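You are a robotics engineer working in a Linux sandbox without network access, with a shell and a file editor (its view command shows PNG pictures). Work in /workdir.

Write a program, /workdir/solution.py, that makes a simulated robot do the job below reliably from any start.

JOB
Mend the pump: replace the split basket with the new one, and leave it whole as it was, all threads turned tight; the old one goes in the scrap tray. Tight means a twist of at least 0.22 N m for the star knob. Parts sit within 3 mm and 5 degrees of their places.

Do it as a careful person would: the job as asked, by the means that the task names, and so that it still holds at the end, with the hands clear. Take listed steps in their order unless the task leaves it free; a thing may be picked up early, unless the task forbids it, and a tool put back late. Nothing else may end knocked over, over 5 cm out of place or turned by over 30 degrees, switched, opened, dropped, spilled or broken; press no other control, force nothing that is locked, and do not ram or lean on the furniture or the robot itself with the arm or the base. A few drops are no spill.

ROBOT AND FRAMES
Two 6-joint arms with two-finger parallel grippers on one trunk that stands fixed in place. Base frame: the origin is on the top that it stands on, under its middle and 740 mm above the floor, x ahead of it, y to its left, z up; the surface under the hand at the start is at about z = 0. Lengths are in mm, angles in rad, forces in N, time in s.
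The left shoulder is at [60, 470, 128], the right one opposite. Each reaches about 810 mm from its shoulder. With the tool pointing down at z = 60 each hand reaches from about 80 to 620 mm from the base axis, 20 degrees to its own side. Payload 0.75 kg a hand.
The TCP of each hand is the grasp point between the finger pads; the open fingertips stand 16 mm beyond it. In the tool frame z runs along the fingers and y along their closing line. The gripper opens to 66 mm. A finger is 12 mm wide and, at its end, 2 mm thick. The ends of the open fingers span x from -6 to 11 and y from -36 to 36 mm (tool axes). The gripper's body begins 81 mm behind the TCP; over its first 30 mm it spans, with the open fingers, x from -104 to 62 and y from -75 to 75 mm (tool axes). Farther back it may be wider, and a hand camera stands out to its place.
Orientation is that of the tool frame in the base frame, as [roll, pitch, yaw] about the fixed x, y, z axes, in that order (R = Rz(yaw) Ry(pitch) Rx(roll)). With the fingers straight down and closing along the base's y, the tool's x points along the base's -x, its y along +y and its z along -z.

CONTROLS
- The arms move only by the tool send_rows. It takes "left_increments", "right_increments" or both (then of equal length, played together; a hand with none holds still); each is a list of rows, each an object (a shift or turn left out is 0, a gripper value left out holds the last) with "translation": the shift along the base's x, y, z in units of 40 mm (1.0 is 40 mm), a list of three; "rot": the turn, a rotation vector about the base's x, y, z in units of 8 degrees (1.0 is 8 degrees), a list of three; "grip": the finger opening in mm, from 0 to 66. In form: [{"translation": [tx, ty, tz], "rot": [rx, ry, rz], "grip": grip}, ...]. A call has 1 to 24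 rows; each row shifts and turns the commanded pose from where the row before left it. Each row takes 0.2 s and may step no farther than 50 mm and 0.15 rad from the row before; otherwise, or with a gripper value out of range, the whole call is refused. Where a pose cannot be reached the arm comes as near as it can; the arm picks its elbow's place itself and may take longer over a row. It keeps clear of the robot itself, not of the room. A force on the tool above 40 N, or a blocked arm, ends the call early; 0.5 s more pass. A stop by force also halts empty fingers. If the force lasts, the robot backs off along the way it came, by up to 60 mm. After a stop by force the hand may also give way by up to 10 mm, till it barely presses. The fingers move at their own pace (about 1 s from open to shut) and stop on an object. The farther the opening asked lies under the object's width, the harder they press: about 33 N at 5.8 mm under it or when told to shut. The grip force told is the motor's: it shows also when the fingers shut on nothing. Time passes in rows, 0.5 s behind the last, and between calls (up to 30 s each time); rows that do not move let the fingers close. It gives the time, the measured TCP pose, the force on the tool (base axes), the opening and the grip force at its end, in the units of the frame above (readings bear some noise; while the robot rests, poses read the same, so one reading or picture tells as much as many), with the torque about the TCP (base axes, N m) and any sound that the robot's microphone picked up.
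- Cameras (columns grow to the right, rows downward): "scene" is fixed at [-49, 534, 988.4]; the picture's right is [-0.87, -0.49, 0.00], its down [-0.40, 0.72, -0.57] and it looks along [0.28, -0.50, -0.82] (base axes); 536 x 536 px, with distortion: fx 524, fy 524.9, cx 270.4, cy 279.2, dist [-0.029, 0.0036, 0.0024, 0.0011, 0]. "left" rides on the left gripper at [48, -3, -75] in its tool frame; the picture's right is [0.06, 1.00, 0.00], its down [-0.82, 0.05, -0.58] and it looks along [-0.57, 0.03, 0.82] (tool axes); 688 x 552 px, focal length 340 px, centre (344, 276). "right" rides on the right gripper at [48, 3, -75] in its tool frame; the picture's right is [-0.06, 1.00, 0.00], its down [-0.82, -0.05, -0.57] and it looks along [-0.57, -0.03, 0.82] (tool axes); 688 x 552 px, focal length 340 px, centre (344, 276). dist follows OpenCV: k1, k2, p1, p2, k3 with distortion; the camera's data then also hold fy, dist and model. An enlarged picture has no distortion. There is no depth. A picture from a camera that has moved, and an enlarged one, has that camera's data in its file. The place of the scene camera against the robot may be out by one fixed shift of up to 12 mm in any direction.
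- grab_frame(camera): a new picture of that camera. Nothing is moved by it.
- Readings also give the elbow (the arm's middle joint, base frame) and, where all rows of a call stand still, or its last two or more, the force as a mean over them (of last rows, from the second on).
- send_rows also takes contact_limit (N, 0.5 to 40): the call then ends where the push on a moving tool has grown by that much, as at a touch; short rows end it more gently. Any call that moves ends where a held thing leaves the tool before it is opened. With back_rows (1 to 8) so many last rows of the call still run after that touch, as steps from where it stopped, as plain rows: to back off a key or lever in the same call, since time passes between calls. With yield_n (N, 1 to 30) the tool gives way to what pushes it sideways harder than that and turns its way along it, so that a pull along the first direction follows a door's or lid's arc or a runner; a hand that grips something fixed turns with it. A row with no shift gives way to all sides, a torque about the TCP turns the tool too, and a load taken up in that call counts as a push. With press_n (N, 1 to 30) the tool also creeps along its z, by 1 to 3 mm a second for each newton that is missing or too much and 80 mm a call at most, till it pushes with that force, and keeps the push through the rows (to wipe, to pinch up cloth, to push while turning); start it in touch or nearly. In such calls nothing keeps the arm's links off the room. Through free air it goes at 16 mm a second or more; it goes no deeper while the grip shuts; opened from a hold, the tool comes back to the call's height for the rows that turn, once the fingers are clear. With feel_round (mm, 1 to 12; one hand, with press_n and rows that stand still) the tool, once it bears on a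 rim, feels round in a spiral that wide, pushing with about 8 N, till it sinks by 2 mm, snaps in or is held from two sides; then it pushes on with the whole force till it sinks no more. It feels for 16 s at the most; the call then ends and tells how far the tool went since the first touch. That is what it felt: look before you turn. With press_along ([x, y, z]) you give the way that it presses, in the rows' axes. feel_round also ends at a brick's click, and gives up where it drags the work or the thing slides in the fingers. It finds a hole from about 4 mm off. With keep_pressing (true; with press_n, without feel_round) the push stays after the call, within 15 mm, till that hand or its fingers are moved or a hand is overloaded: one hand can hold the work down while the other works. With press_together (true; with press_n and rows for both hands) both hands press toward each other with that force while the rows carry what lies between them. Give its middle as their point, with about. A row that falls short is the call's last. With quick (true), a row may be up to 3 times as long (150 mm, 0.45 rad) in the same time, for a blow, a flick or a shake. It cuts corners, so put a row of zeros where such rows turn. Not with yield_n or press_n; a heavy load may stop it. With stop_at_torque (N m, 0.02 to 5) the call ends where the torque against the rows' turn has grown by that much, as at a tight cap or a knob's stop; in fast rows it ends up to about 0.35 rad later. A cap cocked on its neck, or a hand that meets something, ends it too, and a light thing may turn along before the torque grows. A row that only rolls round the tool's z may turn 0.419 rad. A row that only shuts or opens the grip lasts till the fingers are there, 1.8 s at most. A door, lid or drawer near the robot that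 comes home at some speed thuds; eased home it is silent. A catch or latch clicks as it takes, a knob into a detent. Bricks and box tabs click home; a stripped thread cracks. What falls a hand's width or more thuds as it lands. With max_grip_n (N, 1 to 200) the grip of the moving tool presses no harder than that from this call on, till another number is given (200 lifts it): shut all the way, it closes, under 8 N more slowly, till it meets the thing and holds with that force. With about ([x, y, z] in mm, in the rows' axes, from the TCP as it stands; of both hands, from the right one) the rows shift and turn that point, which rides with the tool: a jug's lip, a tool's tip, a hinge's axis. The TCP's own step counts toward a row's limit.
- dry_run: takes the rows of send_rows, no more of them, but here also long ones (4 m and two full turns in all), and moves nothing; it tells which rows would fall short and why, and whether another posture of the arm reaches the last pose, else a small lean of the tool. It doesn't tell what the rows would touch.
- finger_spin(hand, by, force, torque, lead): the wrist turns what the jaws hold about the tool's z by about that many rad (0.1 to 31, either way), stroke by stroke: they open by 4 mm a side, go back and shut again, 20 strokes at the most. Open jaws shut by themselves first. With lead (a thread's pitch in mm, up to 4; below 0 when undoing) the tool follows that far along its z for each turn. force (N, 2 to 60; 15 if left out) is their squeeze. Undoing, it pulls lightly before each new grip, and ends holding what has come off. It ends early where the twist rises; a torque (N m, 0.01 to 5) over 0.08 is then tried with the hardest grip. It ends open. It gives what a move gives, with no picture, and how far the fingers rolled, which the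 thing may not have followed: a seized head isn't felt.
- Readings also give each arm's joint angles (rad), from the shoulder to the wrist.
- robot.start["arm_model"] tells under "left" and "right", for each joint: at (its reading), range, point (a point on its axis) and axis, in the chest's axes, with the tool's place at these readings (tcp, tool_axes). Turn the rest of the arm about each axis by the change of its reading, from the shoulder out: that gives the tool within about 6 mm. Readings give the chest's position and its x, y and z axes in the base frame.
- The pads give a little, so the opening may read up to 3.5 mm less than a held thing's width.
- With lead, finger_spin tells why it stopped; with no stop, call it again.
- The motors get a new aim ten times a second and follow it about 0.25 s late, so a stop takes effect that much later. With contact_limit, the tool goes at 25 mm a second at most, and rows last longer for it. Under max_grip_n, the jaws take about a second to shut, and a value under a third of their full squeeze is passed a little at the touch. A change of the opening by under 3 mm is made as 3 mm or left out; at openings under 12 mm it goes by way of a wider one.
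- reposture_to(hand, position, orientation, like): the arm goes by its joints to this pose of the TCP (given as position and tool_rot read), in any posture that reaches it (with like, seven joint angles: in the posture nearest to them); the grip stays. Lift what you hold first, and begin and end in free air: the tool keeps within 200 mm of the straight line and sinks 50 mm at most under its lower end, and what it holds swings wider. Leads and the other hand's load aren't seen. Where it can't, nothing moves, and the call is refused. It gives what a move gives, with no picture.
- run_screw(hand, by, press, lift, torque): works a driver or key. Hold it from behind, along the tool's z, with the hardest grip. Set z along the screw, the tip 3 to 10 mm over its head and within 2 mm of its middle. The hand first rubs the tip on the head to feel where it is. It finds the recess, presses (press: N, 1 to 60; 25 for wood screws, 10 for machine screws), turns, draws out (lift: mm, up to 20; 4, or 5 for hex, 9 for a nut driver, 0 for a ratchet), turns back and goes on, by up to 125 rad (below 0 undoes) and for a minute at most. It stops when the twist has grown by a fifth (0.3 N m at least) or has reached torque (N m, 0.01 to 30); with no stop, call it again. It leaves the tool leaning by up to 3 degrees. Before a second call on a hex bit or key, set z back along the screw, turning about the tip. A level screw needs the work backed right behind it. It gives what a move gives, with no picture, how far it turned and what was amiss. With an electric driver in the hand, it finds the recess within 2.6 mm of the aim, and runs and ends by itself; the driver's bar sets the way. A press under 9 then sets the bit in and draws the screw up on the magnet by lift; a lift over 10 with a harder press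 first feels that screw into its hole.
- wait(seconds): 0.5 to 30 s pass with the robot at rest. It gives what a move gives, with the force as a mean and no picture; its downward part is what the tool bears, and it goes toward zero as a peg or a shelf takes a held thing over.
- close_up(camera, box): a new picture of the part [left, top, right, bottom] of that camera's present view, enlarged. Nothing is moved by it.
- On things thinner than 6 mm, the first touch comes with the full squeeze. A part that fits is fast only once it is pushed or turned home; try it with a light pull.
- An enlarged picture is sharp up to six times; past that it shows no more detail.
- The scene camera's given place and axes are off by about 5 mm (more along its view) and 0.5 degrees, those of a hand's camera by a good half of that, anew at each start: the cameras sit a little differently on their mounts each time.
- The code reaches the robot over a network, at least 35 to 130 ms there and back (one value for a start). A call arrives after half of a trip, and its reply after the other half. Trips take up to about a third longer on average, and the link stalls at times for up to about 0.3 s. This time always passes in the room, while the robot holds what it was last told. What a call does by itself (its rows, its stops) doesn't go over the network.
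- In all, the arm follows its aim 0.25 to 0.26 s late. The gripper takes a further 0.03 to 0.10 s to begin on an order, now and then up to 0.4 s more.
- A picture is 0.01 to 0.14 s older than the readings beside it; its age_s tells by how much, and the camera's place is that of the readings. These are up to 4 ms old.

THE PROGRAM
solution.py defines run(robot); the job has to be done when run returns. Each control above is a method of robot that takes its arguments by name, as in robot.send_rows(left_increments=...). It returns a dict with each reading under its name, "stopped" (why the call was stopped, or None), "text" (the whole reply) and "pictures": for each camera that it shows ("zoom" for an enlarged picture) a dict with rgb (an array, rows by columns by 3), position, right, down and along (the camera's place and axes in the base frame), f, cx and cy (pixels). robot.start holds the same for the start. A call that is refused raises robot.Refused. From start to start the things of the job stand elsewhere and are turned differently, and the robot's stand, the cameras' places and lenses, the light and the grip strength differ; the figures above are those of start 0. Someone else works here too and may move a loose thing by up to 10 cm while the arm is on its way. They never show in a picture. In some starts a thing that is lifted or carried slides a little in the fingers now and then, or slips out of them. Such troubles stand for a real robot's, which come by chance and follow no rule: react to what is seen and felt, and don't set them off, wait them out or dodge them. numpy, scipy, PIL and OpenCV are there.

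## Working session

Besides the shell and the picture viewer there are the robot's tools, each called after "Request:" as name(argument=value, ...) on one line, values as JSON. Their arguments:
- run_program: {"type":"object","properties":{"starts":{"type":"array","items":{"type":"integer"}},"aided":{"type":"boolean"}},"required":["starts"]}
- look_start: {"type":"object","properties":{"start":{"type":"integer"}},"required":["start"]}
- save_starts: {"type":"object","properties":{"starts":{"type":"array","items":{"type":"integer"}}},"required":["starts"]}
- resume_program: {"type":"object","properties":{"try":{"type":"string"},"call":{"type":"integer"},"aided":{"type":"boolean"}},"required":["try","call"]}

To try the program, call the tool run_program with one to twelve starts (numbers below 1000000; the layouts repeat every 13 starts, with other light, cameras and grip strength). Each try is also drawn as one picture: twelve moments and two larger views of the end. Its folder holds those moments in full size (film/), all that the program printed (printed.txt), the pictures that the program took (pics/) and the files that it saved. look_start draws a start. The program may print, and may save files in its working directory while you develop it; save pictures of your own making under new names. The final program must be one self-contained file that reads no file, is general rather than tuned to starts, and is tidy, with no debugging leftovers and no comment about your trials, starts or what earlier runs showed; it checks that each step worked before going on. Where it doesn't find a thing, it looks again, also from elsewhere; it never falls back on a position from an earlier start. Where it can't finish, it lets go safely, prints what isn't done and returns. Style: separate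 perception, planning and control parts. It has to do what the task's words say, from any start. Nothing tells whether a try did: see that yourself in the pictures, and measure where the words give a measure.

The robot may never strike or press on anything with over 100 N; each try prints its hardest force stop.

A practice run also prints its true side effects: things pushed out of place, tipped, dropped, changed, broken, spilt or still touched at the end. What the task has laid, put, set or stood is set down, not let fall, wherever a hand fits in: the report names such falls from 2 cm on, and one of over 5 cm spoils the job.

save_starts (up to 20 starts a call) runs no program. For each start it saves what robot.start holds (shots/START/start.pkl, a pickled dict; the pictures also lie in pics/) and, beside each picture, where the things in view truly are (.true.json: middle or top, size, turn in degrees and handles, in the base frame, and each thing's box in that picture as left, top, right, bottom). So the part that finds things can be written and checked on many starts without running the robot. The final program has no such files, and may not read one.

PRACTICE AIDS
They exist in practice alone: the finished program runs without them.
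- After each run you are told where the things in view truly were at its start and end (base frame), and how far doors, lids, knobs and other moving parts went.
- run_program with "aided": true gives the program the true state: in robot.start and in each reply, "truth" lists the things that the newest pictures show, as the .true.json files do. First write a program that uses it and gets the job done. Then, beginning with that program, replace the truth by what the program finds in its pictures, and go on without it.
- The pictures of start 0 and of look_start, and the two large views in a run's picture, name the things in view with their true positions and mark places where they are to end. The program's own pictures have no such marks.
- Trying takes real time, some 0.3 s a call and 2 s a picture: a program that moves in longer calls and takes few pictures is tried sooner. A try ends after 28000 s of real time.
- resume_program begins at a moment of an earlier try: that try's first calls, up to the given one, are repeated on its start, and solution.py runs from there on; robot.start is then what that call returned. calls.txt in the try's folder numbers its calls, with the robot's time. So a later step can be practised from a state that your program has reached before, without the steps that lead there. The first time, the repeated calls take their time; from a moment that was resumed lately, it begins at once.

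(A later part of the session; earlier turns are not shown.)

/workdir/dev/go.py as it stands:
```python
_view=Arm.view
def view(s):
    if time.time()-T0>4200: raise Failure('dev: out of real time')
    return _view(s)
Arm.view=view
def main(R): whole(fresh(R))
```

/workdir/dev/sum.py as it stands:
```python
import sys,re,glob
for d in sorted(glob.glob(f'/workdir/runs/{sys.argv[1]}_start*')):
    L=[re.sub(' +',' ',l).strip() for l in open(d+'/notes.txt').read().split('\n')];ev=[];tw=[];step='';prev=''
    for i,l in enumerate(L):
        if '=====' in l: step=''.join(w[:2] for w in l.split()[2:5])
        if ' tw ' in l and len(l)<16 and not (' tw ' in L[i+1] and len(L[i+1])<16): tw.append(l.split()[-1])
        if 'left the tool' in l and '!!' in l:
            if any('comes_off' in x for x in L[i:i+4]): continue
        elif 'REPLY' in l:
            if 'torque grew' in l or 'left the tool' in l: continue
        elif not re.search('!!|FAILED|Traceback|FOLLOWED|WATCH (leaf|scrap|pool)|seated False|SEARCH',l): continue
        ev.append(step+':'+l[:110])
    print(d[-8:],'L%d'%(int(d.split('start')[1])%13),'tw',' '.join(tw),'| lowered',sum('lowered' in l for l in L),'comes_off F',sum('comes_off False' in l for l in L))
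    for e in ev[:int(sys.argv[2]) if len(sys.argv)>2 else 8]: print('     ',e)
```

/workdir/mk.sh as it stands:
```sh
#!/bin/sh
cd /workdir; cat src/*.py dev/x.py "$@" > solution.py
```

Request:
run_program(starts=[232,233,234,235,236,237,238,239,240,241,242,243])

```text
start 232: the program ran to its end; ended at 1128 s after 550 calls; force stops 0; side effects: none; picture: runs/045_start232/film.png
truly, at the start (base frame, mm): pool pump middle [250.0, 153.0, 117.0], turned 135.0 degrees; new basket middle [-44.0, 135.0, 64.0], turned -27.0 degrees; strainer lid middle [302.0, 102.0, 184.0], turned 135.0 degrees; clamp bar middle [302.0, 102.0, 216.0], turned -135.0 degrees; star knob middle [361.0, 161.0, 237.0], turned 135.0 degrees; star knob middle [243.0, 42.0, 237.0], turned 135.0 degrees; split basket middle [302.0, 102.0, 117.0], turned 135.0 degrees; scrap tray top [0.0, -185.0, 4.0], turned 90.0 degrees
truly, at the end (base frame, mm): pool pump middle [251.0, 154.0, 117.0], turned 136.0 degrees; new basket middle [303.0, 103.0, 117.0], turned -44.0 degrees; strainer lid middle [303.0, 104.0, 184.0], turned 136.0 degrees; clamp bar middle [304.0, 103.0, 216.0], turned -135.0 degrees; star knob middle [362.0, 163.0, 237.0], turned -80.0 degrees; star knob middle [245.0, 43.0, 237.0], turned 5.0 degrees; split basket middle [-2.0, -186.0, 68.0], turned -168.0 degrees; scrap tray top [0.0, -185.0, 4.0], turned 90.0 degrees

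start 233: the program ran to its end; ended at 988 s after 527 calls; force stops 0; side effects: none; picture: runs/045_start233/film.png
truly, at the start (base frame, mm): pool pump middle [179.0, 60.0, 117.0], turned -83.0 degrees; new basket middle [376.0, -27.0, 64.0], turned 12.0 degrees; strainer lid middle [170.0, 132.0, 184.0], turned -83.0 degrees; clamp bar middle [170.0, 132.0, 216.0], turned 7.0 degrees; star knob middle [87.0, 122.0, 237.0], turned -83.0 degrees; star knob middle [253.0, 142.0, 237.0], turned -83.0 degrees; split basket middle [170.0, 132.0, 117.0], turned -83.0 degrees; scrap tray top [400.0, 285.0, 4.0], turned -90.0 degrees; scrap tray middle [400.0, 285.0, 18.0], turned -90.0 degrees
truly, at the end (base frame, mm): pool pump middle [179.0, 60.0, 117.0], turned -83.0 degrees; new basket middle [170.0, 132.0, 117.0], turned -84.0 degrees; strainer lid middle [170.0, 133.0, 184.0], turned -83.0 degrees; clamp bar middle [169.0, 133.0, 216.0], turned 7.0 degrees; star knob middle [87.0, 123.0, 237.0], turned -62.0 degrees; star knob middle [253.0, 143.0, 237.0], turned -70.0 degrees; split basket middle [388.0, 286.0, 68.0], turned -89.0 degrees; scrap tray middle [400.0, 285.0, 18.0], turned -90.0 degrees; leaflet middle [650.0, 365.0, 133.0], turned -85.0 degrees
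truly, parts that move: garden sliding door slides from 0 (shut) to 1250 (open) mm: 1250 at the start, 1250 to 1250 on the way, 1250 at the end

start 234: the program ran to its end; ended at 1666 s after 656 calls; force stops 0; side effects: none; picture: runs/045_start234/film.png
truly, at the start (base frame, mm): pool pump middle [240.0, -79.0, 117.0], turned -102.0 degrees; new basket middle [305.0, -381.0, 64.0], turned -6.0 degrees; strainer lid middle [255.0, -8.0, 184.0], turned -102.0 degrees; clamp bar middle [255.0, -8.0, 216.0], turned -12.0 degrees; star knob middle [173.0, 10.0, 237.0], turned -102.0 degrees; star knob middle [337.0, -25.0, 237.0], turned -102.0 degrees; split basket middle [255.0, -8.0, 117.0], turned -102.0 degrees; scrap tray top [300.0, 235.0, 4.0], turned -90.0 degrees; garden sliding door middle [467.0, 813.0, 394.0], slid to 1250.0 (shut 0.0, open 1250.0); scrap tray middle [300.0, 235.0, 18.0], turned -90.0 degrees; leaflet middle [529.0, 191.0, 133.0], turned -92.0 degrees
truly, at the end (base frame, mm): pool pump middle [240.0, -79.0, 117.0], turned -102.0 degrees; new basket middle [256.0, -8.0, 117.0], turned 78.0 degrees; strainer lid middle [256.0, -8.0, 184.0], turned -103.0 degrees; clamp bar middle [254.0, -7.0, 216.0], turned -12.0 degrees; star knob middle [173.0, 10.0, 237.0], turned 36.0 degrees; star knob middle [338.0, -25.0, 237.0], turned -130.0 degrees; split basket middle [303.0, 235.0, 68.0], turned -45.0 degrees; scrap tray top [300.0, 235.0, 4.0], turned -90.0 degrees; garden sliding door middle [467.0, 813.0, 394.0], slid to 1250.0 (shut 0.0, open 1250.0); scrap tray middle [300.0, 235.0, 18.0], turned -90.0 degrees; leaflet middle [529.0, 191.0, 133.0], turned -92.0 degrees
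truly, parts that move: garden sliding door slides from 0 (shut) to 1250 (open) mm: 1250 at the start, 1250 to 1250 on the way, 1250 at the end

start 235: the program ran to its end; ended at 1041 s after 551 calls; force stops 0; side effects: none; picture: runs/045_start235/film.png
truly, at the start (base frame, mm): pool pump middle [179.0, 27.0, 117.0], turned -92.0 degrees; new basket middle [367.0, -331.0, 64.0], turned -114.0 degrees; strainer lid middle [183.0, 100.0, 184.0], turned -92.0 degrees; clamp bar middle [183.0, 100.0, 216.0], turned -2.0 degrees; star knob middle [99.0, 103.0, 237.0], turned -92.0 degrees; star knob middle [266.0, 96.0, 237.0], turned -92.0 degrees; split basket middle [183.0, 100.0, 117.0], turned -92.0 degrees; scrap tray top [420.0, -12.0, 4.0], turned 120.0 degrees
truly, at the end (base frame, mm): pool pump middle [180.0, 27.0, 117.0], turned -92.0 degrees; new basket middle [182.0, 100.0, 117.0], turned -92.0 degrees; strainer lid middle [183.0, 100.0, 184.0], turned -92.0 degrees; clamp bar middle [183.0, 101.0, 216.0], turned -2.0 degrees; star knob middle [99.0, 104.0, 237.0], turned -66.0 degrees; star knob middle [267.0, 97.0, 237.0], turned -90.0 degrees; split basket middle [419.0, -14.0, 68.0], turned -24.0 degrees; scrap tray top [420.0, -12.0, 4.0], turned 120.0 degrees; garden sliding door middle [567.0, 763.0, 394.0], slid to 1250.0 (shut 0.0, open 1250.0)
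truly, parts that move: garden sliding door slides from 0 (shut) to 1250 (open) mm: 1250 at the start, 1250 to 1250 on the way, 1250 at the end

start 236: the program ran to its end; ended at 2009 s after 768 calls; force stops 0; side effects: none; picture: runs/045_start236/film.png
truly, at the start (base frame, mm): pool pump middle [328.0, -125.0, 117.0], turned -146.0 degrees; new basket middle [263.0, -365.0, 64.0], turned 88.0 degrees; strainer lid middle [388.0, -84.0, 184.0], turned -146.0 degrees; clamp bar middle [388.0, -84.0, 216.0], turned -56.0 degrees; star knob middle [341.0, -14.0, 237.0], turned -146.0 degrees; star knob middle [436.0, -153.0, 237.0], turned -146.0 degrees; split basket middle [388.0, -84.0, 117.0], turned -146.0 degrees; scrap tray top [400.0, 185.0, 4.0], turned -90.0 degrees; garden sliding door middle [567.0, 763.0, 394.0], slid to 1250.0 (shut 0.0, open 1250.0); leaflet middle [612.0, 310.0, 133.0], turned -92.0 degrees; scrap tray middle [400.0, 185.0, 18.0], turned -90.0 degrees
truly, at the end (base frame, mm): pool pump middle [327.0, -125.0, 117.0], turned -146.0 degrees; new basket middle [387.0, -83.0, 117.0], turned 35.0 degrees; strainer lid middle [389.0, -84.0, 184.0], turned -146.0 degrees; clamp bar middle [388.0, -84.0, 216.0], turned -56.0 degrees; star knob middle [340.0, -14.0, 237.0], turned -125.0 degrees; star knob middle [435.0, -153.0, 237.0], turned -53.0 degrees; split basket middle [391.0, 187.0, 68.0], turned -131.0 degrees; garden sliding door middle [567.0, 763.0, 394.0], slid to 1250.0 (shut 0.0, open 1250.0); leaflet middle [612.0, 310.0, 133.0], turned -92.0 degrees
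truly, parts that move: garden sliding door slides from 0 (shut) to 1250 (open) mm: 1250 at the start, 1250 to 1250 on the way, 1250 at the end
While bringing the clamp bar to the table: the fingers missed the clamp bar.

start 237: the program ran to its end; ended at 1357 s after 617 calls; force stops 0; side effects: none; picture: runs/045_start237/film.png
truly, at the start (base frame, mm): pool pump middle [199.0, -110.0, 117.0], turned -98.0 degrees; new basket middle [459.0, -138.0, 64.0], turned 78.0 degrees; strainer lid middle [209.0, -38.0, 184.0], turned -98.0 degrees; clamp bar middle [209.0, -38.0, 216.0], turned -8.0 degrees; star knob middle [126.0, -27.0, 237.0], turned -98.0 degrees; star knob middle [292.0, -49.0, 237.0], turned -98.0 degrees; split basket middle [209.0, -38.0, 117.0], turned -98.0 degrees; scrap tray top [431.0, 130.0, 4.0], turned 73.0 degrees; leaflet middle [644.0, 360.0, 133.0], turned -91.0 degrees
truly, at the end (base frame, mm): pool pump middle [196.0, -111.0, 117.0], turned -96.0 degrees; new basket middle [204.0, -38.0, 117.0], turned 84.0 degrees; strainer lid middle [204.0, -38.0, 184.0], turned -97.0 degrees; clamp bar middle [204.0, -39.0, 216.0], turned -7.0 degrees; star knob middle [121.0, -30.0, 237.0], turned -78.0 degrees; star knob middle [288.0, -48.0, 237.0], turned -92.0 degrees; split basket middle [433.0, 128.0, 68.0], turned -43.0 degrees; scrap tray top [431.0, 130.0, 4.0], turned 73.0 degrees; leaflet middle [644.0, 360.0, 133.0], turned -91.0 degrees

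start 238: the program ran to its end; ended at 1375 s after 614 calls; force stops 0; side effects: none; picture: runs/045_start238/film.png
truly, at the start (base frame, mm): pool pump middle [236.0, -118.0, 117.0], turned -82.0 degrees; new basket middle [340.0, -390.0, 64.0], turned -94.0 degrees; strainer lid middle [226.0, -46.0, 184.0], turned -82.0 degrees; clamp bar middle [226.0, -46.0, 216.0], turned 8.0 degrees; star knob middle [143.0, -57.0, 237.0], turned -82.0 degrees; star knob middle [310.0, -35.0, 237.0], turned -82.0 degrees; split basket middle [226.0, -46.0, 117.0], turned -82.0 degrees; scrap tray top [400.0, 185.0, 4.0], turned -90.0 degrees; garden sliding door middle [567.0, 763.0, 394.0], slid to 1250.0 (shut 0.0, open 1250.0); leaflet middle [617.0, 316.0, 133.0], turned -88.0 degrees; scrap tray middle [400.0, 185.0, 18.0], turned -90.0 degrees
truly, at the end (base frame, mm): pool pump middle [235.0, -119.0, 117.0], turned -82.0 degrees; new basket middle [225.0, -47.0, 117.0], turned 101.0 degrees; strainer lid middle [224.0, -46.0, 184.0], turned -81.0 degrees; clamp bar middle [224.0, -46.0, 216.0], turned 8.0 degrees; star knob middle [142.0, -58.0, 237.0], turned -59.0 degrees; star knob middle [308.0, -34.0, 237.0], turned -90.0 degrees; split basket middle [403.0, 186.0, 68.0], turned -41.0 degrees; scrap tray top [400.0, 185.0, 4.0], turned -90.0 degrees; garden sliding door middle [567.0, 763.0, 394.0], slid to 1250.0 (shut 0.0, open 1250.0); leaflet middle [617.0, 316.0, 133.0], turned -88.0 degrees
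truly, parts that move: garden sliding door slides from 0 (shut) to 1250 (open) mm: 1250 at the start, 1250 to 1250 on the way, 1250 at the end

start 239: the program ran to its end; ended at 1364 s after 583 calls; force stops 0; side effects: none; picture: runs/045_start239/film.png
truly, at the start (base frame, mm): pool pump middle [191.0, -97.0, 117.0], turned -85.0 degrees; new basket middle [431.0, -334.0, 64.0], turned -77.0 degrees; strainer lid middle [184.0, -24.0, 184.0], turned -85.0 degrees; clamp bar middle [184.0, -24.0, 216.0], turned 5.0 degrees; star knob middle [101.0, -32.0, 237.0], turned -85.0 degrees; star knob middle [268.0, -16.0, 237.0], turned -85.0 degrees; split basket middle [184.0, -24.0, 117.0], turned -85.0 degrees; scrap tray top [400.0, 185.0, 4.0], turned -90.0 degrees; garden sliding door middle [567.0, 763.0, 394.0], slid to 1250.0 (shut 0.0, open 1250.0); scrap tray middle [400.0, 185.0, 18.0], turned -90.0 degrees
truly, at the end (base frame, mm): pool pump middle [190.0, -98.0, 117.0], turned -84.0 degrees; new basket middle [184.0, -25.0, 117.0], turned 93.0 degrees; strainer lid middle [183.0, -25.0, 184.0], turned -84.0 degrees; clamp bar middle [182.0, -25.0, 216.0], turned 5.0 degrees; star knob middle [99.0, -34.0, 237.0], turned -71.0 degrees; star knob middle [267.0, -17.0, 237.0], turned -82.0 degrees; split basket middle [402.0, 186.0, 68.0], turned -40.0 degrees; garden sliding door middle [567.0, 763.0, 394.0], slid to 1250.0 (shut 0.0, open 1250.0)
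truly, parts that move: garden sliding door slides from 0 (shut) to 1250 (open) mm: 1250 at the start, 1250 to 1250 on the way, 1250 at the end

start 240: the program ran to its end; ended at 1403 s after 603 calls; force stops 0; side effects: none; picture: runs/045_start240/film.png
truly, at the start (base frame, mm): pool pump middle [272.0, -103.0, 117.0], turned -85.0 degrees; new basket middle [339.0, -468.0, 64.0], turned -84.0 degrees; strainer lid middle [265.0, -30.0, 184.0], turned -85.0 degrees; clamp bar middle [265.0, -30.0, 216.0], turned 5.0 degrees; star knob middle [182.0, -38.0, 237.0], turned -85.0 degrees; star knob middle [349.0, -22.0, 237.0], turned -85.0 degrees; split basket middle [265.0, -30.0, 117.0], turned -85.0 degrees; scrap tray top [400.0, 185.0, 4.0], turned -90.0 degrees; garden sliding door middle [567.0, 763.0, 394.0], slid to 1250.0 (shut 0.0, open 1250.0); scrap tray middle [400.0, 185.0, 18.0], turned -90.0 degrees
truly, at the end (base frame, mm): pool pump middle [272.0, -103.0, 117.0], turned -85.0 degrees; new basket middle [265.0, -30.0, 117.0], turned 96.0 degrees; strainer lid middle [264.0, -30.0, 184.0], turned -85.0 degrees; clamp bar middle [264.0, -30.0, 216.0], turned 5.0 degrees; star knob middle [181.0, -38.0, 237.0], turned -58.0 degrees; star knob middle [348.0, -22.0, 237.0], turned -115.0 degrees; split basket middle [399.0, 182.0, 68.0], turned -39.0 degrees
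truly, parts that move: garden sliding door slides from 0 (shut) to 1250 (open) mm: 1250 at the start, 1250 to 1250 on the way, 1250 at the end

start 241: the program ran to its end; ended at 1514 s after 651 calls; force stops 0; side effects: none; picture: runs/045_start241/film.png
truly, at the start (base frame, mm): pool pump middle [278.0, -112.0, 117.0], turned -39.0 degrees; new basket middle [382.0, -446.0, 64.0], turned 80.0 degrees; strainer lid middle [222.0, -66.0, 184.0], turned -39.0 degrees; clamp bar middle [222.0, -66.0, 216.0], turned 51.0 degrees; star knob middle [168.0, -131.0, 237.0], turned -39.0 degrees; star knob middle [275.0, -1.0, 237.0], turned -39.0 degrees; split basket middle [222.0, -66.0, 117.0], turned -39.0 degrees; scrap tray top [400.0, 185.0, 4.0], turned -90.0 degrees; garden sliding door middle [567.0, 763.0, 394.0], slid to 1250.0 (shut 0.0, open 1250.0); scrap tray middle [400.0, 185.0, 18.0], turned -90.0 degrees
truly, at the end (base frame, mm): pool pump middle [278.0, -112.0, 117.0], turned -39.0 degrees; new basket middle [221.0, -66.0, 117.0], turned -39.0 degrees; strainer lid middle [220.0, -66.0, 184.0], turned -77.0 degrees; clamp bar middle [221.0, -66.0, 216.0], turned 51.0 degrees; star knob middle [168.0, -132.0, 237.0], turned -23.0 degrees; star knob middle [274.0, -1.0, 237.0], turned -48.0 degrees; split basket middle [399.0, 184.0, 68.0], turned -39.0 degrees; garden sliding door middle [567.0, 763.0, 394.0], slid to 1250.0 (shut 0.0, open 1250.0)
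truly, parts that move: garden sliding door slides from 0 (shut) to 1250 (open) mm: 1250 at the start, 1250 to 1250 on the way, 1250 at the end
While bringing the clamp bar to the table: stopped in row 1 (right hand): the held thing left the tool; the commanded pose is now the measured one.
While bringing the strainer lid to the table: stopped in row 9 (right hand): the held thing left the tool; the commanded pose is now the measured one.

start 242: the program ran to its end; ended at 1940 s after 759 calls; force stops 0; side effects: none; picture: runs/045_start242/film.png
truly, at the start (base frame, mm): pool pump middle [261.0, -70.0, 117.0], turned -90.0 degrees; new basket middle [76.0, -212.0, 64.0], turned 17.0 degrees; strainer lid middle [261.0, 3.0, 184.0], turned -90.0 degrees; clamp bar middle [261.0, 3.0, 216.0], turned 0.0 degrees; star knob middle [177.0, 3.0, 237.0], turned -90.0 degrees; star knob middle [345.0, 3.0, 237.0], turned -90.0 degrees; split basket middle [261.0, 3.0, 117.0], turned -90.0 degrees; scrap tray top [250.0, 235.0, 4.0], turned -90.0 degrees; leaflet middle [463.0, 339.0, 133.0], turned -87.0 degrees; garden sliding door middle [417.0, 813.0, 394.0], slid to 1250.0 (shut 0.0, open 1250.0); scrap tray middle [250.0, 235.0, 18.0], turned -90.0 degrees
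truly, at the end (base frame, mm): pool pump middle [259.0, -70.0, 117.0], turned -90.0 degrees; new basket middle [261.0, 3.0, 117.0], turned -90.0 degrees; strainer lid middle [260.0, 3.0, 184.0], turned -89.0 degrees; clamp bar middle [260.0, 2.0, 216.0], turned 0.0 degrees; star knob middle [175.0, 3.0, 237.0], turned -106.0 degrees; star knob middle [343.0, 2.0, 237.0], turned -89.0 degrees; split basket middle [250.0, 233.0, 68.0], turned -51.0 degrees; leaflet middle [463.0, 339.0, 133.0], turned -87.0 degrees; garden sliding door middle [417.0, 813.0, 394.0], slid to 1250.0 (shut 0.0, open 1250.0); scrap tray middle [250.0, 235.0, 18.0], turned -90.0 degrees
truly, parts that move: garden sliding door slides from 0 (shut) to 1250 (open) mm: 1250 at the start, 1250 to 1250 on the way, 1250 at the end
While bringing the star knob to the seat: the star knob is not where it was.

start 243: the program ran to its end; ended at 967 s after 513 calls; force stops 0; side effects: none; picture: runs/045_start243/film.png
truly, at the start (base frame, mm): pool pump middle [186.0, 13.0, 117.0], turned -88.0 degrees; new basket middle [383.0, -212.0, 64.0], turned -4.0 degrees; strainer lid middle [184.0, 86.0, 184.0], turned -88.0 degrees; clamp bar middle [184.0, 86.0, 216.0], turned 2.0 degrees; star knob middle [100.0, 83.0, 237.0], turned -88.0 degrees; star knob middle [268.0, 88.0, 237.0], turned -88.0 degrees; split basket middle [184.0, 86.0, 117.0], turned -88.0 degrees; scrap tray top [400.0, 285.0, 4.0], turned -90.0 degrees; scrap tray middle [400.0, 285.0, 18.0], turned -90.0 degrees
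truly, at the end (base frame, mm): pool pump middle [186.0, 13.0, 117.0], turned -89.0 degrees; new basket middle [184.0, 87.0, 117.0], turned -89.0 degrees; strainer lid middle [184.0, 86.0, 184.0], turned -89.0 degrees; clamp bar middle [183.0, 87.0, 216.0], turned 1.0 degrees; star knob middle [100.0, 84.0, 237.0], turned -64.0 degrees; star knob middle [268.0, 88.0, 237.0], turned -74.0 degrees; split basket middle [389.0, 288.0, 68.0], turned -89.0 degrees; scrap tray middle [400.0, 285.0, 18.0], turned -90.0 degrees
truly, parts that move: garden sliding door slides from 0 (shut) to 1250 (open) mm: 1250 at the start, 1250 to 1250 on the way, 1250 at the end
```

```bash
cd /workdir; cp solution.py bak/solution_045.py; cmp solution.py <(cat src/*.py) && echo same; ls runs/045_start241 runs/045_start241/film; python3 -c "
from PIL import Image
im=Image.open('runs/045_start241/film.png'); print(im.size)"
```

```text
same
runs/045_start241:
calls.txt
film
film.png
pics
printed.txt
solution.py

runs/045_start241/film:
00_0s.png
01_49s.png
02_101s.png
03_231s.png
04_444s.png
05_567s.png
06_708s.png
07_806s.png
08_971s.png
09_1324s.png
10_1434s.png
11_1514s.png
(1280, 1000)
```

View /workdir/runs/045_start241/film.png

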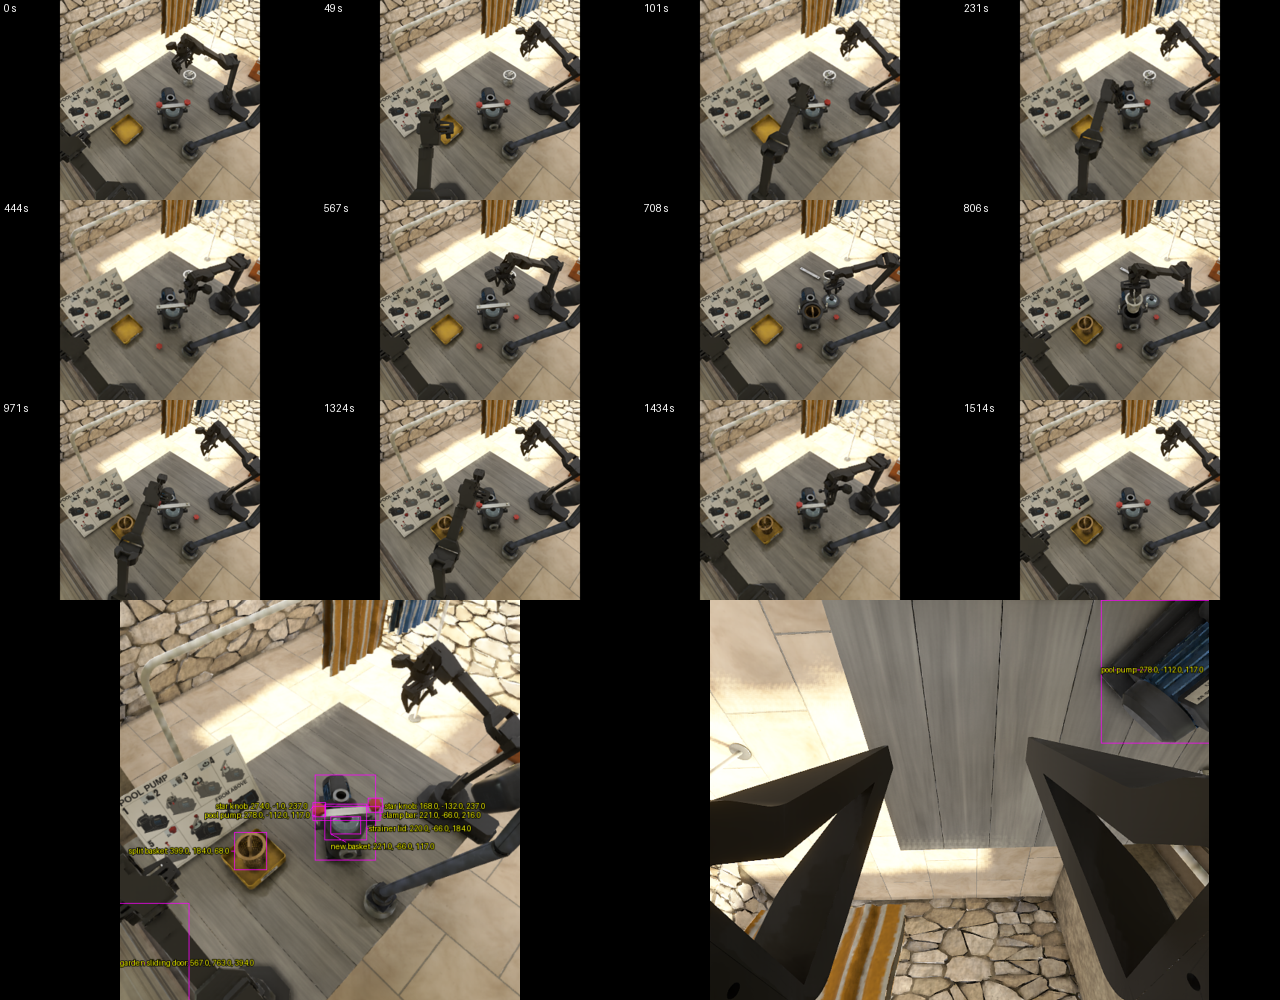

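```bash
cd /workdir && ./mk.sh dev/go.py
```

```text
(no output)
```

Request:
run_program(starts=[236,244,245,246,247,248,249,250,251,252,253,254], aided=true)

```text
start 236: the program ran to its end; ended at 1891 s after 735 calls; force stops 0; side effects: none; picture: runs/046_start236/film.png
truly, at the start (base frame, mm): pool pump middle [328.0, -125.0, 117.0], turned -146.0 degrees; new basket middle [263.0, -365.0, 64.0], turned 88.0 degrees; strainer lid middle [388.0, -84.0, 184.0], turned -146.0 degrees; clamp bar middle [388.0, -84.0, 216.0], turned -56.0 degrees; star knob middle [341.0, -14.0, 237.0], turned -146.0 degrees; star knob middle [436.0, -153.0, 237.0], turned -146.0 degrees; split basket middle [388.0, -84.0, 117.0], turned -146.0 degrees; scrap tray top [400.0, 185.0, 4.0], turned -90.0 degrees; garden sliding door middle [567.0, 763.0, 394.0], slid to 1250.0 (shut 0.0, open 1250.0); leaflet middle [612.0, 310.0, 133.0], turned -92.0 degrees; scrap tray middle [400.0, 185.0, 18.0], turned -90.0 degrees
truly, at the end (base frame, mm): pool pump middle [328.0, -125.0, 117.0], turned -146.0 degrees; new basket middle [387.0, -83.0, 117.0], turned 35.0 degrees; strainer lid middle [389.0, -84.0, 184.0], turned -148.0 degrees; clamp bar middle [388.0, -86.0, 216.0], turned -56.0 degrees; star knob middle [341.0, -15.0, 237.0], turned -138.0 degrees; star knob middle [435.0, -154.0, 237.0], turned -62.0 degrees; split basket middle [390.0, 186.0, 68.0], turned -132.0 degrees; scrap tray top [400.0, 185.0, 4.0], turned -90.0 degrees; garden sliding door middle [567.0, 763.0, 394.0], slid to 1250.0 (shut 0.0, open 1250.0); leaflet middle [612.0, 310.0, 133.0], turned -92.0 degrees
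truly, parts that move: garden sliding door slides from 0 (shut) to 1250 (open) mm: 1250 at the start, 1250 to 1250 on the way, 1250 at the end
real 1836 steps left 0

start 244: the program ran to its end; ended at 1293 s after 602 calls; force stops 0; side effects: none; picture: runs/046_start244/film.png
truly, at the start (base frame, mm): pool pump middle [237.0, -148.0, 117.0], turned -63.0 degrees; new basket middle [296.0, -483.0, 64.0], turned -90.0 degrees; strainer lid middle [204.0, -83.0, 184.0], turned -63.0 degrees; clamp bar middle [204.0, -83.0, 216.0], turned 27.0 degrees; star knob middle [129.0, -121.0, 237.0], turned -63.0 degrees; star knob middle [280.0, -46.0, 237.0], turned -63.0 degrees; split basket middle [204.0, -83.0, 117.0], turned -63.0 degrees; scrap tray top [400.0, 185.0, 4.0], turned -90.0 degrees; garden sliding door middle [567.0, 763.0, 394.0], slid to 1250.0 (shut 0.0, open 1250.0); scrap tray middle [400.0, 185.0, 18.0], turned -90.0 degrees; leaflet middle [624.0, 262.0, 133.0], turned -86.0 degrees
truly, at the end (base frame, mm): pool pump middle [235.0, -149.0, 117.0], turned -63.0 degrees; new basket middle [202.0, -84.0, 117.0], turned 117.0 degrees; strainer lid middle [202.0, -84.0, 184.0], turned -62.0 degrees; clamp bar middle [202.0, -84.0, 216.0], turned 27.0 degrees; star knob middle [127.0, -123.0, 237.0], turned -49.0 degrees; star knob middle [277.0, -46.0, 237.0], turned -71.0 degrees; split basket middle [398.0, 183.0, 68.0], turned -11.0 degrees; scrap tray top [400.0, 185.0, 4.0], turned -90.0 degrees; garden sliding door middle [567.0, 763.0, 394.0], slid to 1250.0 (shut 0.0, open 1250.0); scrap tray middle [400.0, 185.0, 18.0], turned -90.0 degrees
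truly, parts that move: garden sliding door slides from 0 (shut) to 1250 (open) mm: 1250 at the start, 1250 to 1250 on the way, 1250 at the end
real 1249 steps left 0

start 245: the program ran to its end; ended at 1136 s after 572 calls; force stops 0; side effects: none; picture: runs/046_start245/film.png
truly, at the start (base frame, mm): pool pump middle [250.0, 153.0, 117.0], turned 135.0 degrees; new basket middle [-44.0, 135.0, 64.0], turned -27.0 degrees; strainer lid middle [302.0, 102.0, 184.0], turned 135.0 degrees; clamp bar middle [302.0, 102.0, 216.0], turned -135.0 degrees; star knob middle [361.0, 161.0, 237.0], turned 135.0 degrees; star knob middle [243.0, 42.0, 237.0], turned 135.0 degrees; split basket middle [302.0, 102.0, 117.0], turned 135.0 degrees; scrap tray top [0.0, -185.0, 4.0], turned 90.0 degrees
truly, at the end (base frame, mm): pool pump middle [251.0, 155.0, 117.0], turned 136.0 degrees; new basket middle [304.0, 103.0, 117.0], turned -44.0 degrees; strainer lid middle [303.0, 105.0, 184.0], turned 136.0 degrees; clamp bar middle [304.0, 105.0, 216.0], turned -134.0 degrees; star knob middle [362.0, 165.0, 237.0], turned 146.0 degrees; star knob middle [246.0, 43.0, 237.0], turned 141.0 degrees; split basket middle [-7.0, -186.0, 68.0], turned -138.0 degrees
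real 1138 steps left 0

start 246: the program ran to its end; ended at 1083 s after 558 calls; force stops 0; side effects: none; picture: runs/046_start246/film.png
truly, at the start (base frame, mm): pool pump middle [179.0, 60.0, 117.0], turned -83.0 degrees; new basket middle [376.0, -27.0, 64.0], turned 12.0 degrees; strainer lid middle [170.0, 132.0, 184.0], turned -83.0 degrees; clamp bar middle [170.0, 132.0, 216.0], turned 7.0 degrees; star knob middle [87.0, 122.0, 237.0], turned -83.0 degrees; star knob middle [253.0, 142.0, 237.0], turned -83.0 degrees; split basket middle [170.0, 132.0, 117.0], turned -83.0 degrees; scrap tray top [400.0, 285.0, 4.0], turned -90.0 degrees; scrap tray middle [400.0, 285.0, 18.0], turned -90.0 degrees
truly, at the end (base frame, mm): pool pump middle [179.0, 61.0, 117.0], turned -83.0 degrees; new basket middle [170.0, 133.0, 117.0], turned -78.0 degrees; strainer lid middle [170.0, 133.0, 184.0], turned -83.0 degrees; clamp bar middle [169.0, 134.0, 216.0], turned 7.0 degrees; star knob middle [87.0, 123.0, 237.0], turned 77.0 degrees; star knob middle [253.0, 144.0, 237.0], turned -101.0 degrees; split basket middle [387.0, 287.0, 68.0], turned -89.0 degrees; scrap tray top [400.0, 285.0, 4.0], turned -90.0 degrees; scrap tray middle [400.0, 285.0, 18.0], turned -90.0 degrees; leaflet middle [650.0, 365.0, 133.0], turned -85.0 degrees
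truly, parts that move: garden sliding door slides from 0 (shut) to 1250 (open) mm: 1250 at the start, 1250 to 1250 on the way, 1250 at the end
While bringing the star knob to the seat: the star knob is not where it was.
real 1068 steps left 0

start 247: the program ran to its end; ended at 1879 s after 696 calls; force stops 0; side effects: none; picture: runs/046_start247/film.png
truly, at the start (base frame, mm): pool pump middle [240.0, -79.0, 117.0], turned -102.0 degrees; new basket middle [305.0, -381.0, 64.0], turned -6.0 degrees; strainer lid middle [255.0, -8.0, 184.0], turned -102.0 degrees; clamp bar middle [255.0, -8.0, 216.0], turned -12.0 degrees; star knob middle [173.0, 10.0, 237.0], turned -102.0 degrees; star knob middle [337.0, -25.0, 237.0], turned -102.0 degrees; split basket middle [255.0, -8.0, 117.0], turned -102.0 degrees; scrap tray top [300.0, 235.0, 4.0], turned -90.0 degrees; garden sliding door middle [467.0, 813.0, 394.0], slid to 1250.0 (shut 0.0, open 1250.0); scrap tray middle [300.0, 235.0, 18.0], turned -90.0 degrees; leaflet middle [529.0, 191.0, 133.0], turned -92.0 degrees
truly, at the end (base frame, mm): pool pump middle [240.0, -79.0, 117.0], turned -103.0 degrees; new basket middle [256.0, -7.0, 117.0], turned -103.0 degrees; strainer lid middle [256.0, -8.0, 184.0], turned -102.0 degrees; clamp bar middle [257.0, -8.0, 216.0], turned -13.0 degrees; star knob middle [174.0, 10.0, 237.0], turned -10.0 degrees; star knob middle [338.0, -26.0, 237.0], turned -125.0 degrees; split basket middle [302.0, 237.0, 68.0], turned -133.0 degrees; scrap tray top [300.0, 235.0, 4.0], turned -90.0 degrees; garden sliding door middle [467.0, 813.0, 394.0], slid to 1250.0 (shut 0.0, open 1250.0); scrap tray middle [300.0, 235.0, 18.0],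 turned -90.0 degrees; leaflet middle [529.0, 191.0, 133.0], turned -92.0 degrees
truly, parts that move: garden sliding door slides from 0 (shut) to 1250 (open) mm: 1250 at the start, 1250 to 1250 on the way, 1250 at the end
real 1974 steps left 0

start 248: the program ran to its end; ended at 1051 s after 553 calls; force stops 0; side effects: none; picture: runs/046_start248/film.png
truly, at the start (base frame, mm): pool pump middle [179.0, 27.0, 117.0], turned -92.0 degrees; new basket middle [367.0, -331.0, 64.0], turned -114.0 degrees; strainer lid middle [183.0, 100.0, 184.0], turned -92.0 degrees; clamp bar middle [183.0, 100.0, 216.0], turned -2.0 degrees; star knob middle [99.0, 103.0, 237.0], turned -92.0 degrees; star knob middle [266.0, 96.0, 237.0], turned -92.0 degrees; split basket middle [183.0, 100.0, 117.0], turned -92.0 degrees; scrap tray top [420.0, -12.0, 4.0], turned 120.0 degrees
truly, at the end (base frame, mm): pool pump middle [180.0, 27.0, 117.0], turned -92.0 degrees; new basket middle [183.0, 99.0, 117.0], turned -92.0 degrees; strainer lid middle [183.0, 100.0, 184.0], turned -93.0 degrees; clamp bar middle [182.0, 100.0, 216.0], turned -3.0 degrees; star knob middle [99.0, 103.0, 237.0], turned -171.0 degrees; star knob middle [267.0, 96.0, 237.0], turned -76.0 degrees; split basket middle [420.0, -14.0, 68.0], turned -54.0 degrees; scrap tray top [420.0, -12.0, 4.0], turned 120.0 degrees; garden sliding door middle [567.0, 763.0, 394.0], slid to 1250.0 (shut 0.0, open 1250.0)
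truly, parts that move: garden sliding door slides from 0 (shut) to 1250 (open) mm: 1250 at the start, 1250 to 1250 on the way, 1250 at the end
real 1044 steps left 0

start 249: the program ran to its end; ended at 1815 s after 702 calls; force stops 0; side effects: none; picture: runs/046_start249/film.png
truly, at the start (base frame, mm): pool pump middle [328.0, -125.0, 117.0], turned -146.0 degrees; new basket middle [263.0, -365.0, 64.0], turned 88.0 degrees; strainer lid middle [388.0, -84.0, 184.0], turned -146.0 degrees; clamp bar middle [388.0, -84.0, 216.0], turned -56.0 degrees; star knob middle [341.0, -14.0, 237.0], turned -146.0 degrees; star knob middle [436.0, -153.0, 237.0], turned -146.0 degrees; split basket middle [388.0, -84.0, 117.0], turned -146.0 degrees; scrap tray top [400.0, 185.0, 4.0], turned -90.0 degrees; garden sliding door middle [567.0, 763.0, 394.0], slid to 1250.0 (shut 0.0, open 1250.0); leaflet middle [612.0, 310.0, 133.0], turned -92.0 degrees; scrap tray middle [400.0, 185.0, 18.0], turned -90.0 degrees
truly, at the end (base frame, mm): pool pump middle [328.0, -125.0, 117.0], turned -146.0 degrees; new basket middle [387.0, -85.0, 117.0], turned 39.0 degrees; strainer lid middle [388.0, -84.0, 184.0], turned -145.0 degrees; clamp bar middle [388.0, -84.0, 216.0], turned -56.0 degrees; star knob middle [341.0, -15.0, 237.0], turned -130.0 degrees; star knob middle [435.0, -154.0, 237.0], turned -166.0 degrees; split basket middle [391.0, 187.0, 68.0], turned -131.0 degrees; scrap tray top [400.0, 185.0, 4.0], turned -90.0 degrees; garden sliding door middle [567.0, 763.0, 394.0], slid to 1250.0 (shut 0.0, open 1250.0); leaflet middle [612.0, 310.0, 133.0], turned -92.0 degrees
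truly, parts that move: garden sliding door slides from 0 (shut) to 1250 (open) mm: 1250 at the start, 1250 to 1250 on the way, 1250 at the end
real 1774 steps left 0

start 250: the program ran to its end; ended at 1374 s after 623 calls; force stops 0; side effects: none; picture: runs/046_start250/film.png
truly, at the start (base frame, mm): pool pump middle [199.0, -110.0, 117.0], turned -98.0 degrees; new basket middle [459.0, -138.0, 64.0], turned 78.0 degrees; strainer lid middle [209.0, -38.0, 184.0], turned -98.0 degrees; clamp bar middle [209.0, -38.0, 216.0], turned -8.0 degrees; star knob middle [126.0, -27.0, 237.0], turned -98.0 degrees; star knob middle [292.0, -49.0, 237.0], turned -98.0 degrees; split basket middle [209.0, -38.0, 117.0], turned -98.0 degrees; scrap tray top [431.0, 130.0, 4.0], turned 73.0 degrees; leaflet middle [644.0, 360.0, 133.0], turned -91.0 degrees
truly, at the end (base frame, mm): pool pump middle [198.0, -112.0, 117.0], turned -97.0 degrees; new basket middle [207.0, -39.0, 117.0], turned 83.0 degrees; strainer lid middle [206.0, -40.0, 184.0], turned -97.0 degrees; clamp bar middle [206.0, -39.0, 216.0], turned -8.0 degrees; star knob middle [123.0, -29.0, 237.0], turned -92.0 degrees; star knob middle [290.0, -49.0, 237.0], turned -101.0 degrees; split basket middle [432.0, 129.0, 68.0], turned -43.0 degrees; scrap tray top [431.0, 130.0, 4.0], turned 73.0 degrees; leaflet middle [644.0, 360.0, 133.0], turned -91.0 degrees
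real 1349 steps left 0

start 251: the program ran to its end; ended at 1377 s after 622 calls; force stops 0; side effects: none; picture: runs/046_start251/film.png
truly, at the start (base frame, mm): pool pump middle [236.0, -118.0, 117.0], turned -82.0 degrees; new basket middle [341.0, -390.0, 64.0], turned -94.0 degrees; strainer lid middle [226.0, -46.0, 184.0], turned -82.0 degrees; clamp bar middle [226.0, -46.0, 216.0], turned 8.0 degrees; star knob middle [143.0, -57.0, 237.0], turned -82.0 degrees; star knob middle [310.0, -35.0, 237.0], turned -82.0 degrees; split basket middle [226.0, -46.0, 117.0], turned -82.0 degrees; scrap tray top [400.0, 185.0, 4.0], turned -90.0 degrees; garden sliding door middle [567.0, 763.0, 394.0], slid to 1250.0 (shut 0.0, open 1250.0); leaflet middle [617.0, 316.0, 133.0], turned -88.0 degrees; scrap tray middle [400.0, 185.0, 18.0], turned -90.0 degrees
truly, at the end (base frame, mm): pool pump middle [236.0, -118.0, 117.0], turned -82.0 degrees; new basket middle [226.0, -45.0, 117.0], turned 98.0 degrees; strainer lid middle [226.0, -45.0, 184.0], turned -80.0 degrees; clamp bar middle [225.0, -46.0, 216.0], turned 7.0 degrees; star knob middle [142.0, -58.0, 237.0], turned -57.0 degrees; star knob middle [309.0, -34.0, 237.0], turned -92.0 degrees; split basket middle [402.0, 186.0, 68.0], turned -40.0 degrees; garden sliding door middle [567.0, 763.0, 394.0], slid to 1250.0 (shut 0.0, open 1250.0); leaflet middle [617.0, 316.0, 133.0], turned -88.0 degrees
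truly, parts that move: garden sliding door slides from 0 (shut) to 1250 (open) mm: 1250 at the start, 1250 to 1250 on the way, 1250 at the end
real 1307 steps left 0

start 252: the program ran to its end; ended at 1492 s after 646 calls; force stops 0; side effects: none; picture: runs/046_start252/film.png
truly, at the start (base frame, mm): pool pump middle [191.0, -97.0, 117.0], turned -85.0 degrees; new basket middle [431.0, -334.0, 64.0], turned -77.0 degrees; strainer lid middle [184.0, -24.0, 184.0], turned -85.0 degrees; clamp bar middle [184.0, -24.0, 216.0], turned 5.0 degrees; star knob middle [101.0, -32.0, 237.0], turned -85.0 degrees; star knob middle [268.0, -16.0, 237.0], turned -85.0 degrees; split basket middle [184.0, -24.0, 117.0], turned -85.0 degrees; scrap tray top [400.0, 185.0, 4.0], turned -90.0 degrees; garden sliding door middle [567.0, 763.0, 394.0], slid to 1250.0 (shut 0.0, open 1250.0); scrap tray middle [400.0, 185.0, 18.0], turned -90.0 degrees
truly, at the end (base frame, mm): pool pump middle [191.0, -98.0, 117.0], turned -84.0 degrees; new basket middle [184.0, -24.0, 117.0], turned 96.0 degrees; strainer lid middle [184.0, -25.0, 184.0], turned -84.0 degrees; clamp bar middle [184.0, -25.0, 216.0], turned 5.0 degrees; star knob middle [100.0, -33.0, 237.0], turned -75.0 degrees; star knob middle [268.0, -17.0, 237.0], turned -95.0 degrees; split basket middle [401.0, 185.0, 68.0], turned -40.0 degrees; garden sliding door middle [567.0, 763.0, 394.0], slid to 1250.0 (shut 0.0, open 1250.0)
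truly, parts that move: garden sliding door slides from 0 (shut) to 1250 (open) mm: 1250 at the start, 1250 to 1250 on the way, 1250 at the end
real 1416 steps left 0

start 253: the program ran to its end; ended at 1395 s after 600 calls; force stops 0; side effects: none; picture: runs/046_start253/film.png
truly, at the start (base frame, mm): pool pump middle [272.0, -103.0, 117.0], turned -85.0 degrees; new basket middle [339.0, -468.0, 64.0], turned -84.0 degrees; strainer lid middle [265.0, -30.0, 184.0], turned -85.0 degrees; clamp bar middle [265.0, -30.0, 216.0], turned 5.0 degrees; star knob middle [182.0, -38.0, 237.0], turned -85.0 degrees; star knob middle [349.0, -22.0, 237.0], turned -85.0 degrees; split basket middle [265.0, -30.0, 117.0], turned -85.0 degrees; scrap tray top [400.0, 185.0, 4.0], turned -90.0 degrees; garden sliding door middle [567.0, 763.0, 394.0], slid to 1250.0 (shut 0.0, open 1250.0); scrap tray middle [400.0, 185.0, 18.0], turned -90.0 degrees
truly, at the end (base frame, mm): pool pump middle [270.0, -103.0, 117.0], turned -84.0 degrees; new basket middle [263.0, -30.0, 117.0], turned 96.0 degrees; strainer lid middle [263.0, -31.0, 184.0], turned -85.0 degrees; clamp bar middle [264.0, -31.0, 216.0], turned 5.0 degrees; star knob middle [179.0, -39.0, 237.0], turned -58.0 degrees; star knob middle [347.0, -22.0, 237.0], turned -97.0 degrees; split basket middle [399.0, 183.0, 68.0], turned -38.0 degrees; garden sliding door middle [567.0, 763.0, 394.0], slid to 1250.0 (shut 0.0, open 1250.0)
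truly, parts that move: garden sliding door slides from 0 (shut) to 1250 (open) mm: 1250 at the start, 1250 to 1250 on the way, 1250 at the end
real 1343 steps left 0

start 254: the program ran to its end; ended at 1468 s after 615 calls; force stops 0; side effects: none; picture: runs/046_start254/film.png
truly, at the start (base frame, mm): pool pump middle [278.0, -112.0, 117.0], turned -39.0 degrees; new basket middle [382.0, -446.0, 64.0], turned 80.0 degrees; strainer lid middle [222.0, -66.0, 184.0], turned -39.0 degrees; clamp bar middle [222.0, -66.0, 216.0], turned 51.0 degrees; star knob middle [169.0, -131.0, 237.0], turned -39.0 degrees; star knob middle [275.0, -1.0, 237.0], turned -39.0 degrees; split basket middle [222.0, -66.0, 117.0], turned -39.0 degrees; scrap tray top [400.0, 185.0, 4.0], turned -90.0 degrees; garden sliding door middle [567.0, 763.0, 394.0], slid to 1250.0 (shut 0.0, open 1250.0); scrap tray middle [400.0, 185.0, 18.0], turned -90.0 degrees
truly, at the end (base frame, mm): pool pump middle [278.0, -112.0, 117.0], turned -39.0 degrees; new basket middle [222.0, -66.0, 117.0], turned -39.0 degrees; strainer lid middle [221.0, -67.0, 184.0], turned -38.0 degrees; clamp bar middle [221.0, -65.0, 216.0], turned 51.0 degrees; star knob middle [168.0, -131.0, 237.0], turned -37.0 degrees; star knob middle [274.0, -1.0, 237.0], turned -57.0 degrees; split basket middle [399.0, 184.0, 68.0], turned -40.0 degrees; garden sliding door middle [567.0, 763.0, 394.0], slid to 1250.0 (shut 0.0, open 1250.0)
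truly, parts that move: garden sliding door slides from 0 (shut) to 1250 (open) mm: 1250 at the start, 1250 to 1250 on the way, 1250 at the end
real 1419 steps left 0
```

```bash
cd /workdir && cat src/*.py > solution.py && cmp solution.py bak/solution_045.py && echo same && wc -l solution.py && awk 'length>120{print FILENAME": "FNR}' src/*.py; python3 dev/sum.py 046 | head -80; ls runs | tail -20
```

```text
same
2596 solution.py
start236 L2 tw 0.46 0.42 | lowered 12 comes_off F 2
start244 L10 tw 0.43 0.26 0.44 0.43 | lowered 10 comes_off F 2
start245 L11 tw 0.54 0.56 0.26 0.43 0.42 | lowered 11 comes_off F 2
start246 L12 tw 0.45 0.48 0.28 0.42 0.46 | lowered 11 comes_off F 2
      stknse:453 !! Mishap see_closely the star knob is not where it was
      stknse:455 # SEARCH star knob
start247 L0 tw 0.44 0.29 0.37 0.43 | lowered 12 comes_off F 2
start248 L1 tw 0.45 0.45 0.31 0.42 0.46 | lowered 11 comes_off F 2
start249 L2 tw 0.46 0.44 | lowered 11 comes_off F 2
start250 L3 tw 0.43 0.49 0.29 0.46 0.45 | lowered 10 comes_off F 2
start251 L4 tw 0.50 0.31 0.43 0.43 | lowered 10 comes_off F 2
start252 L5 tw 0.43 0.46 0.27 0.44 0.42 | lowered 11 comes_off F 2
start253 L6 tw 0.54 0.31 0.39 0.45 | lowered 10 comes_off F 2
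start254 L7 tw 0.46 0.30 0.39 0.43 | lowered 11 comes_off F 2
045_start236
045_start237
045_start238
045_start239
045_start240
045_start241
045_start242
045_start243
046_start236
046_start244
046_start245
046_start246
046_start247
046_start248
046_start249
046_start250
046_start251
046_start252
046_start253
046_start254
```

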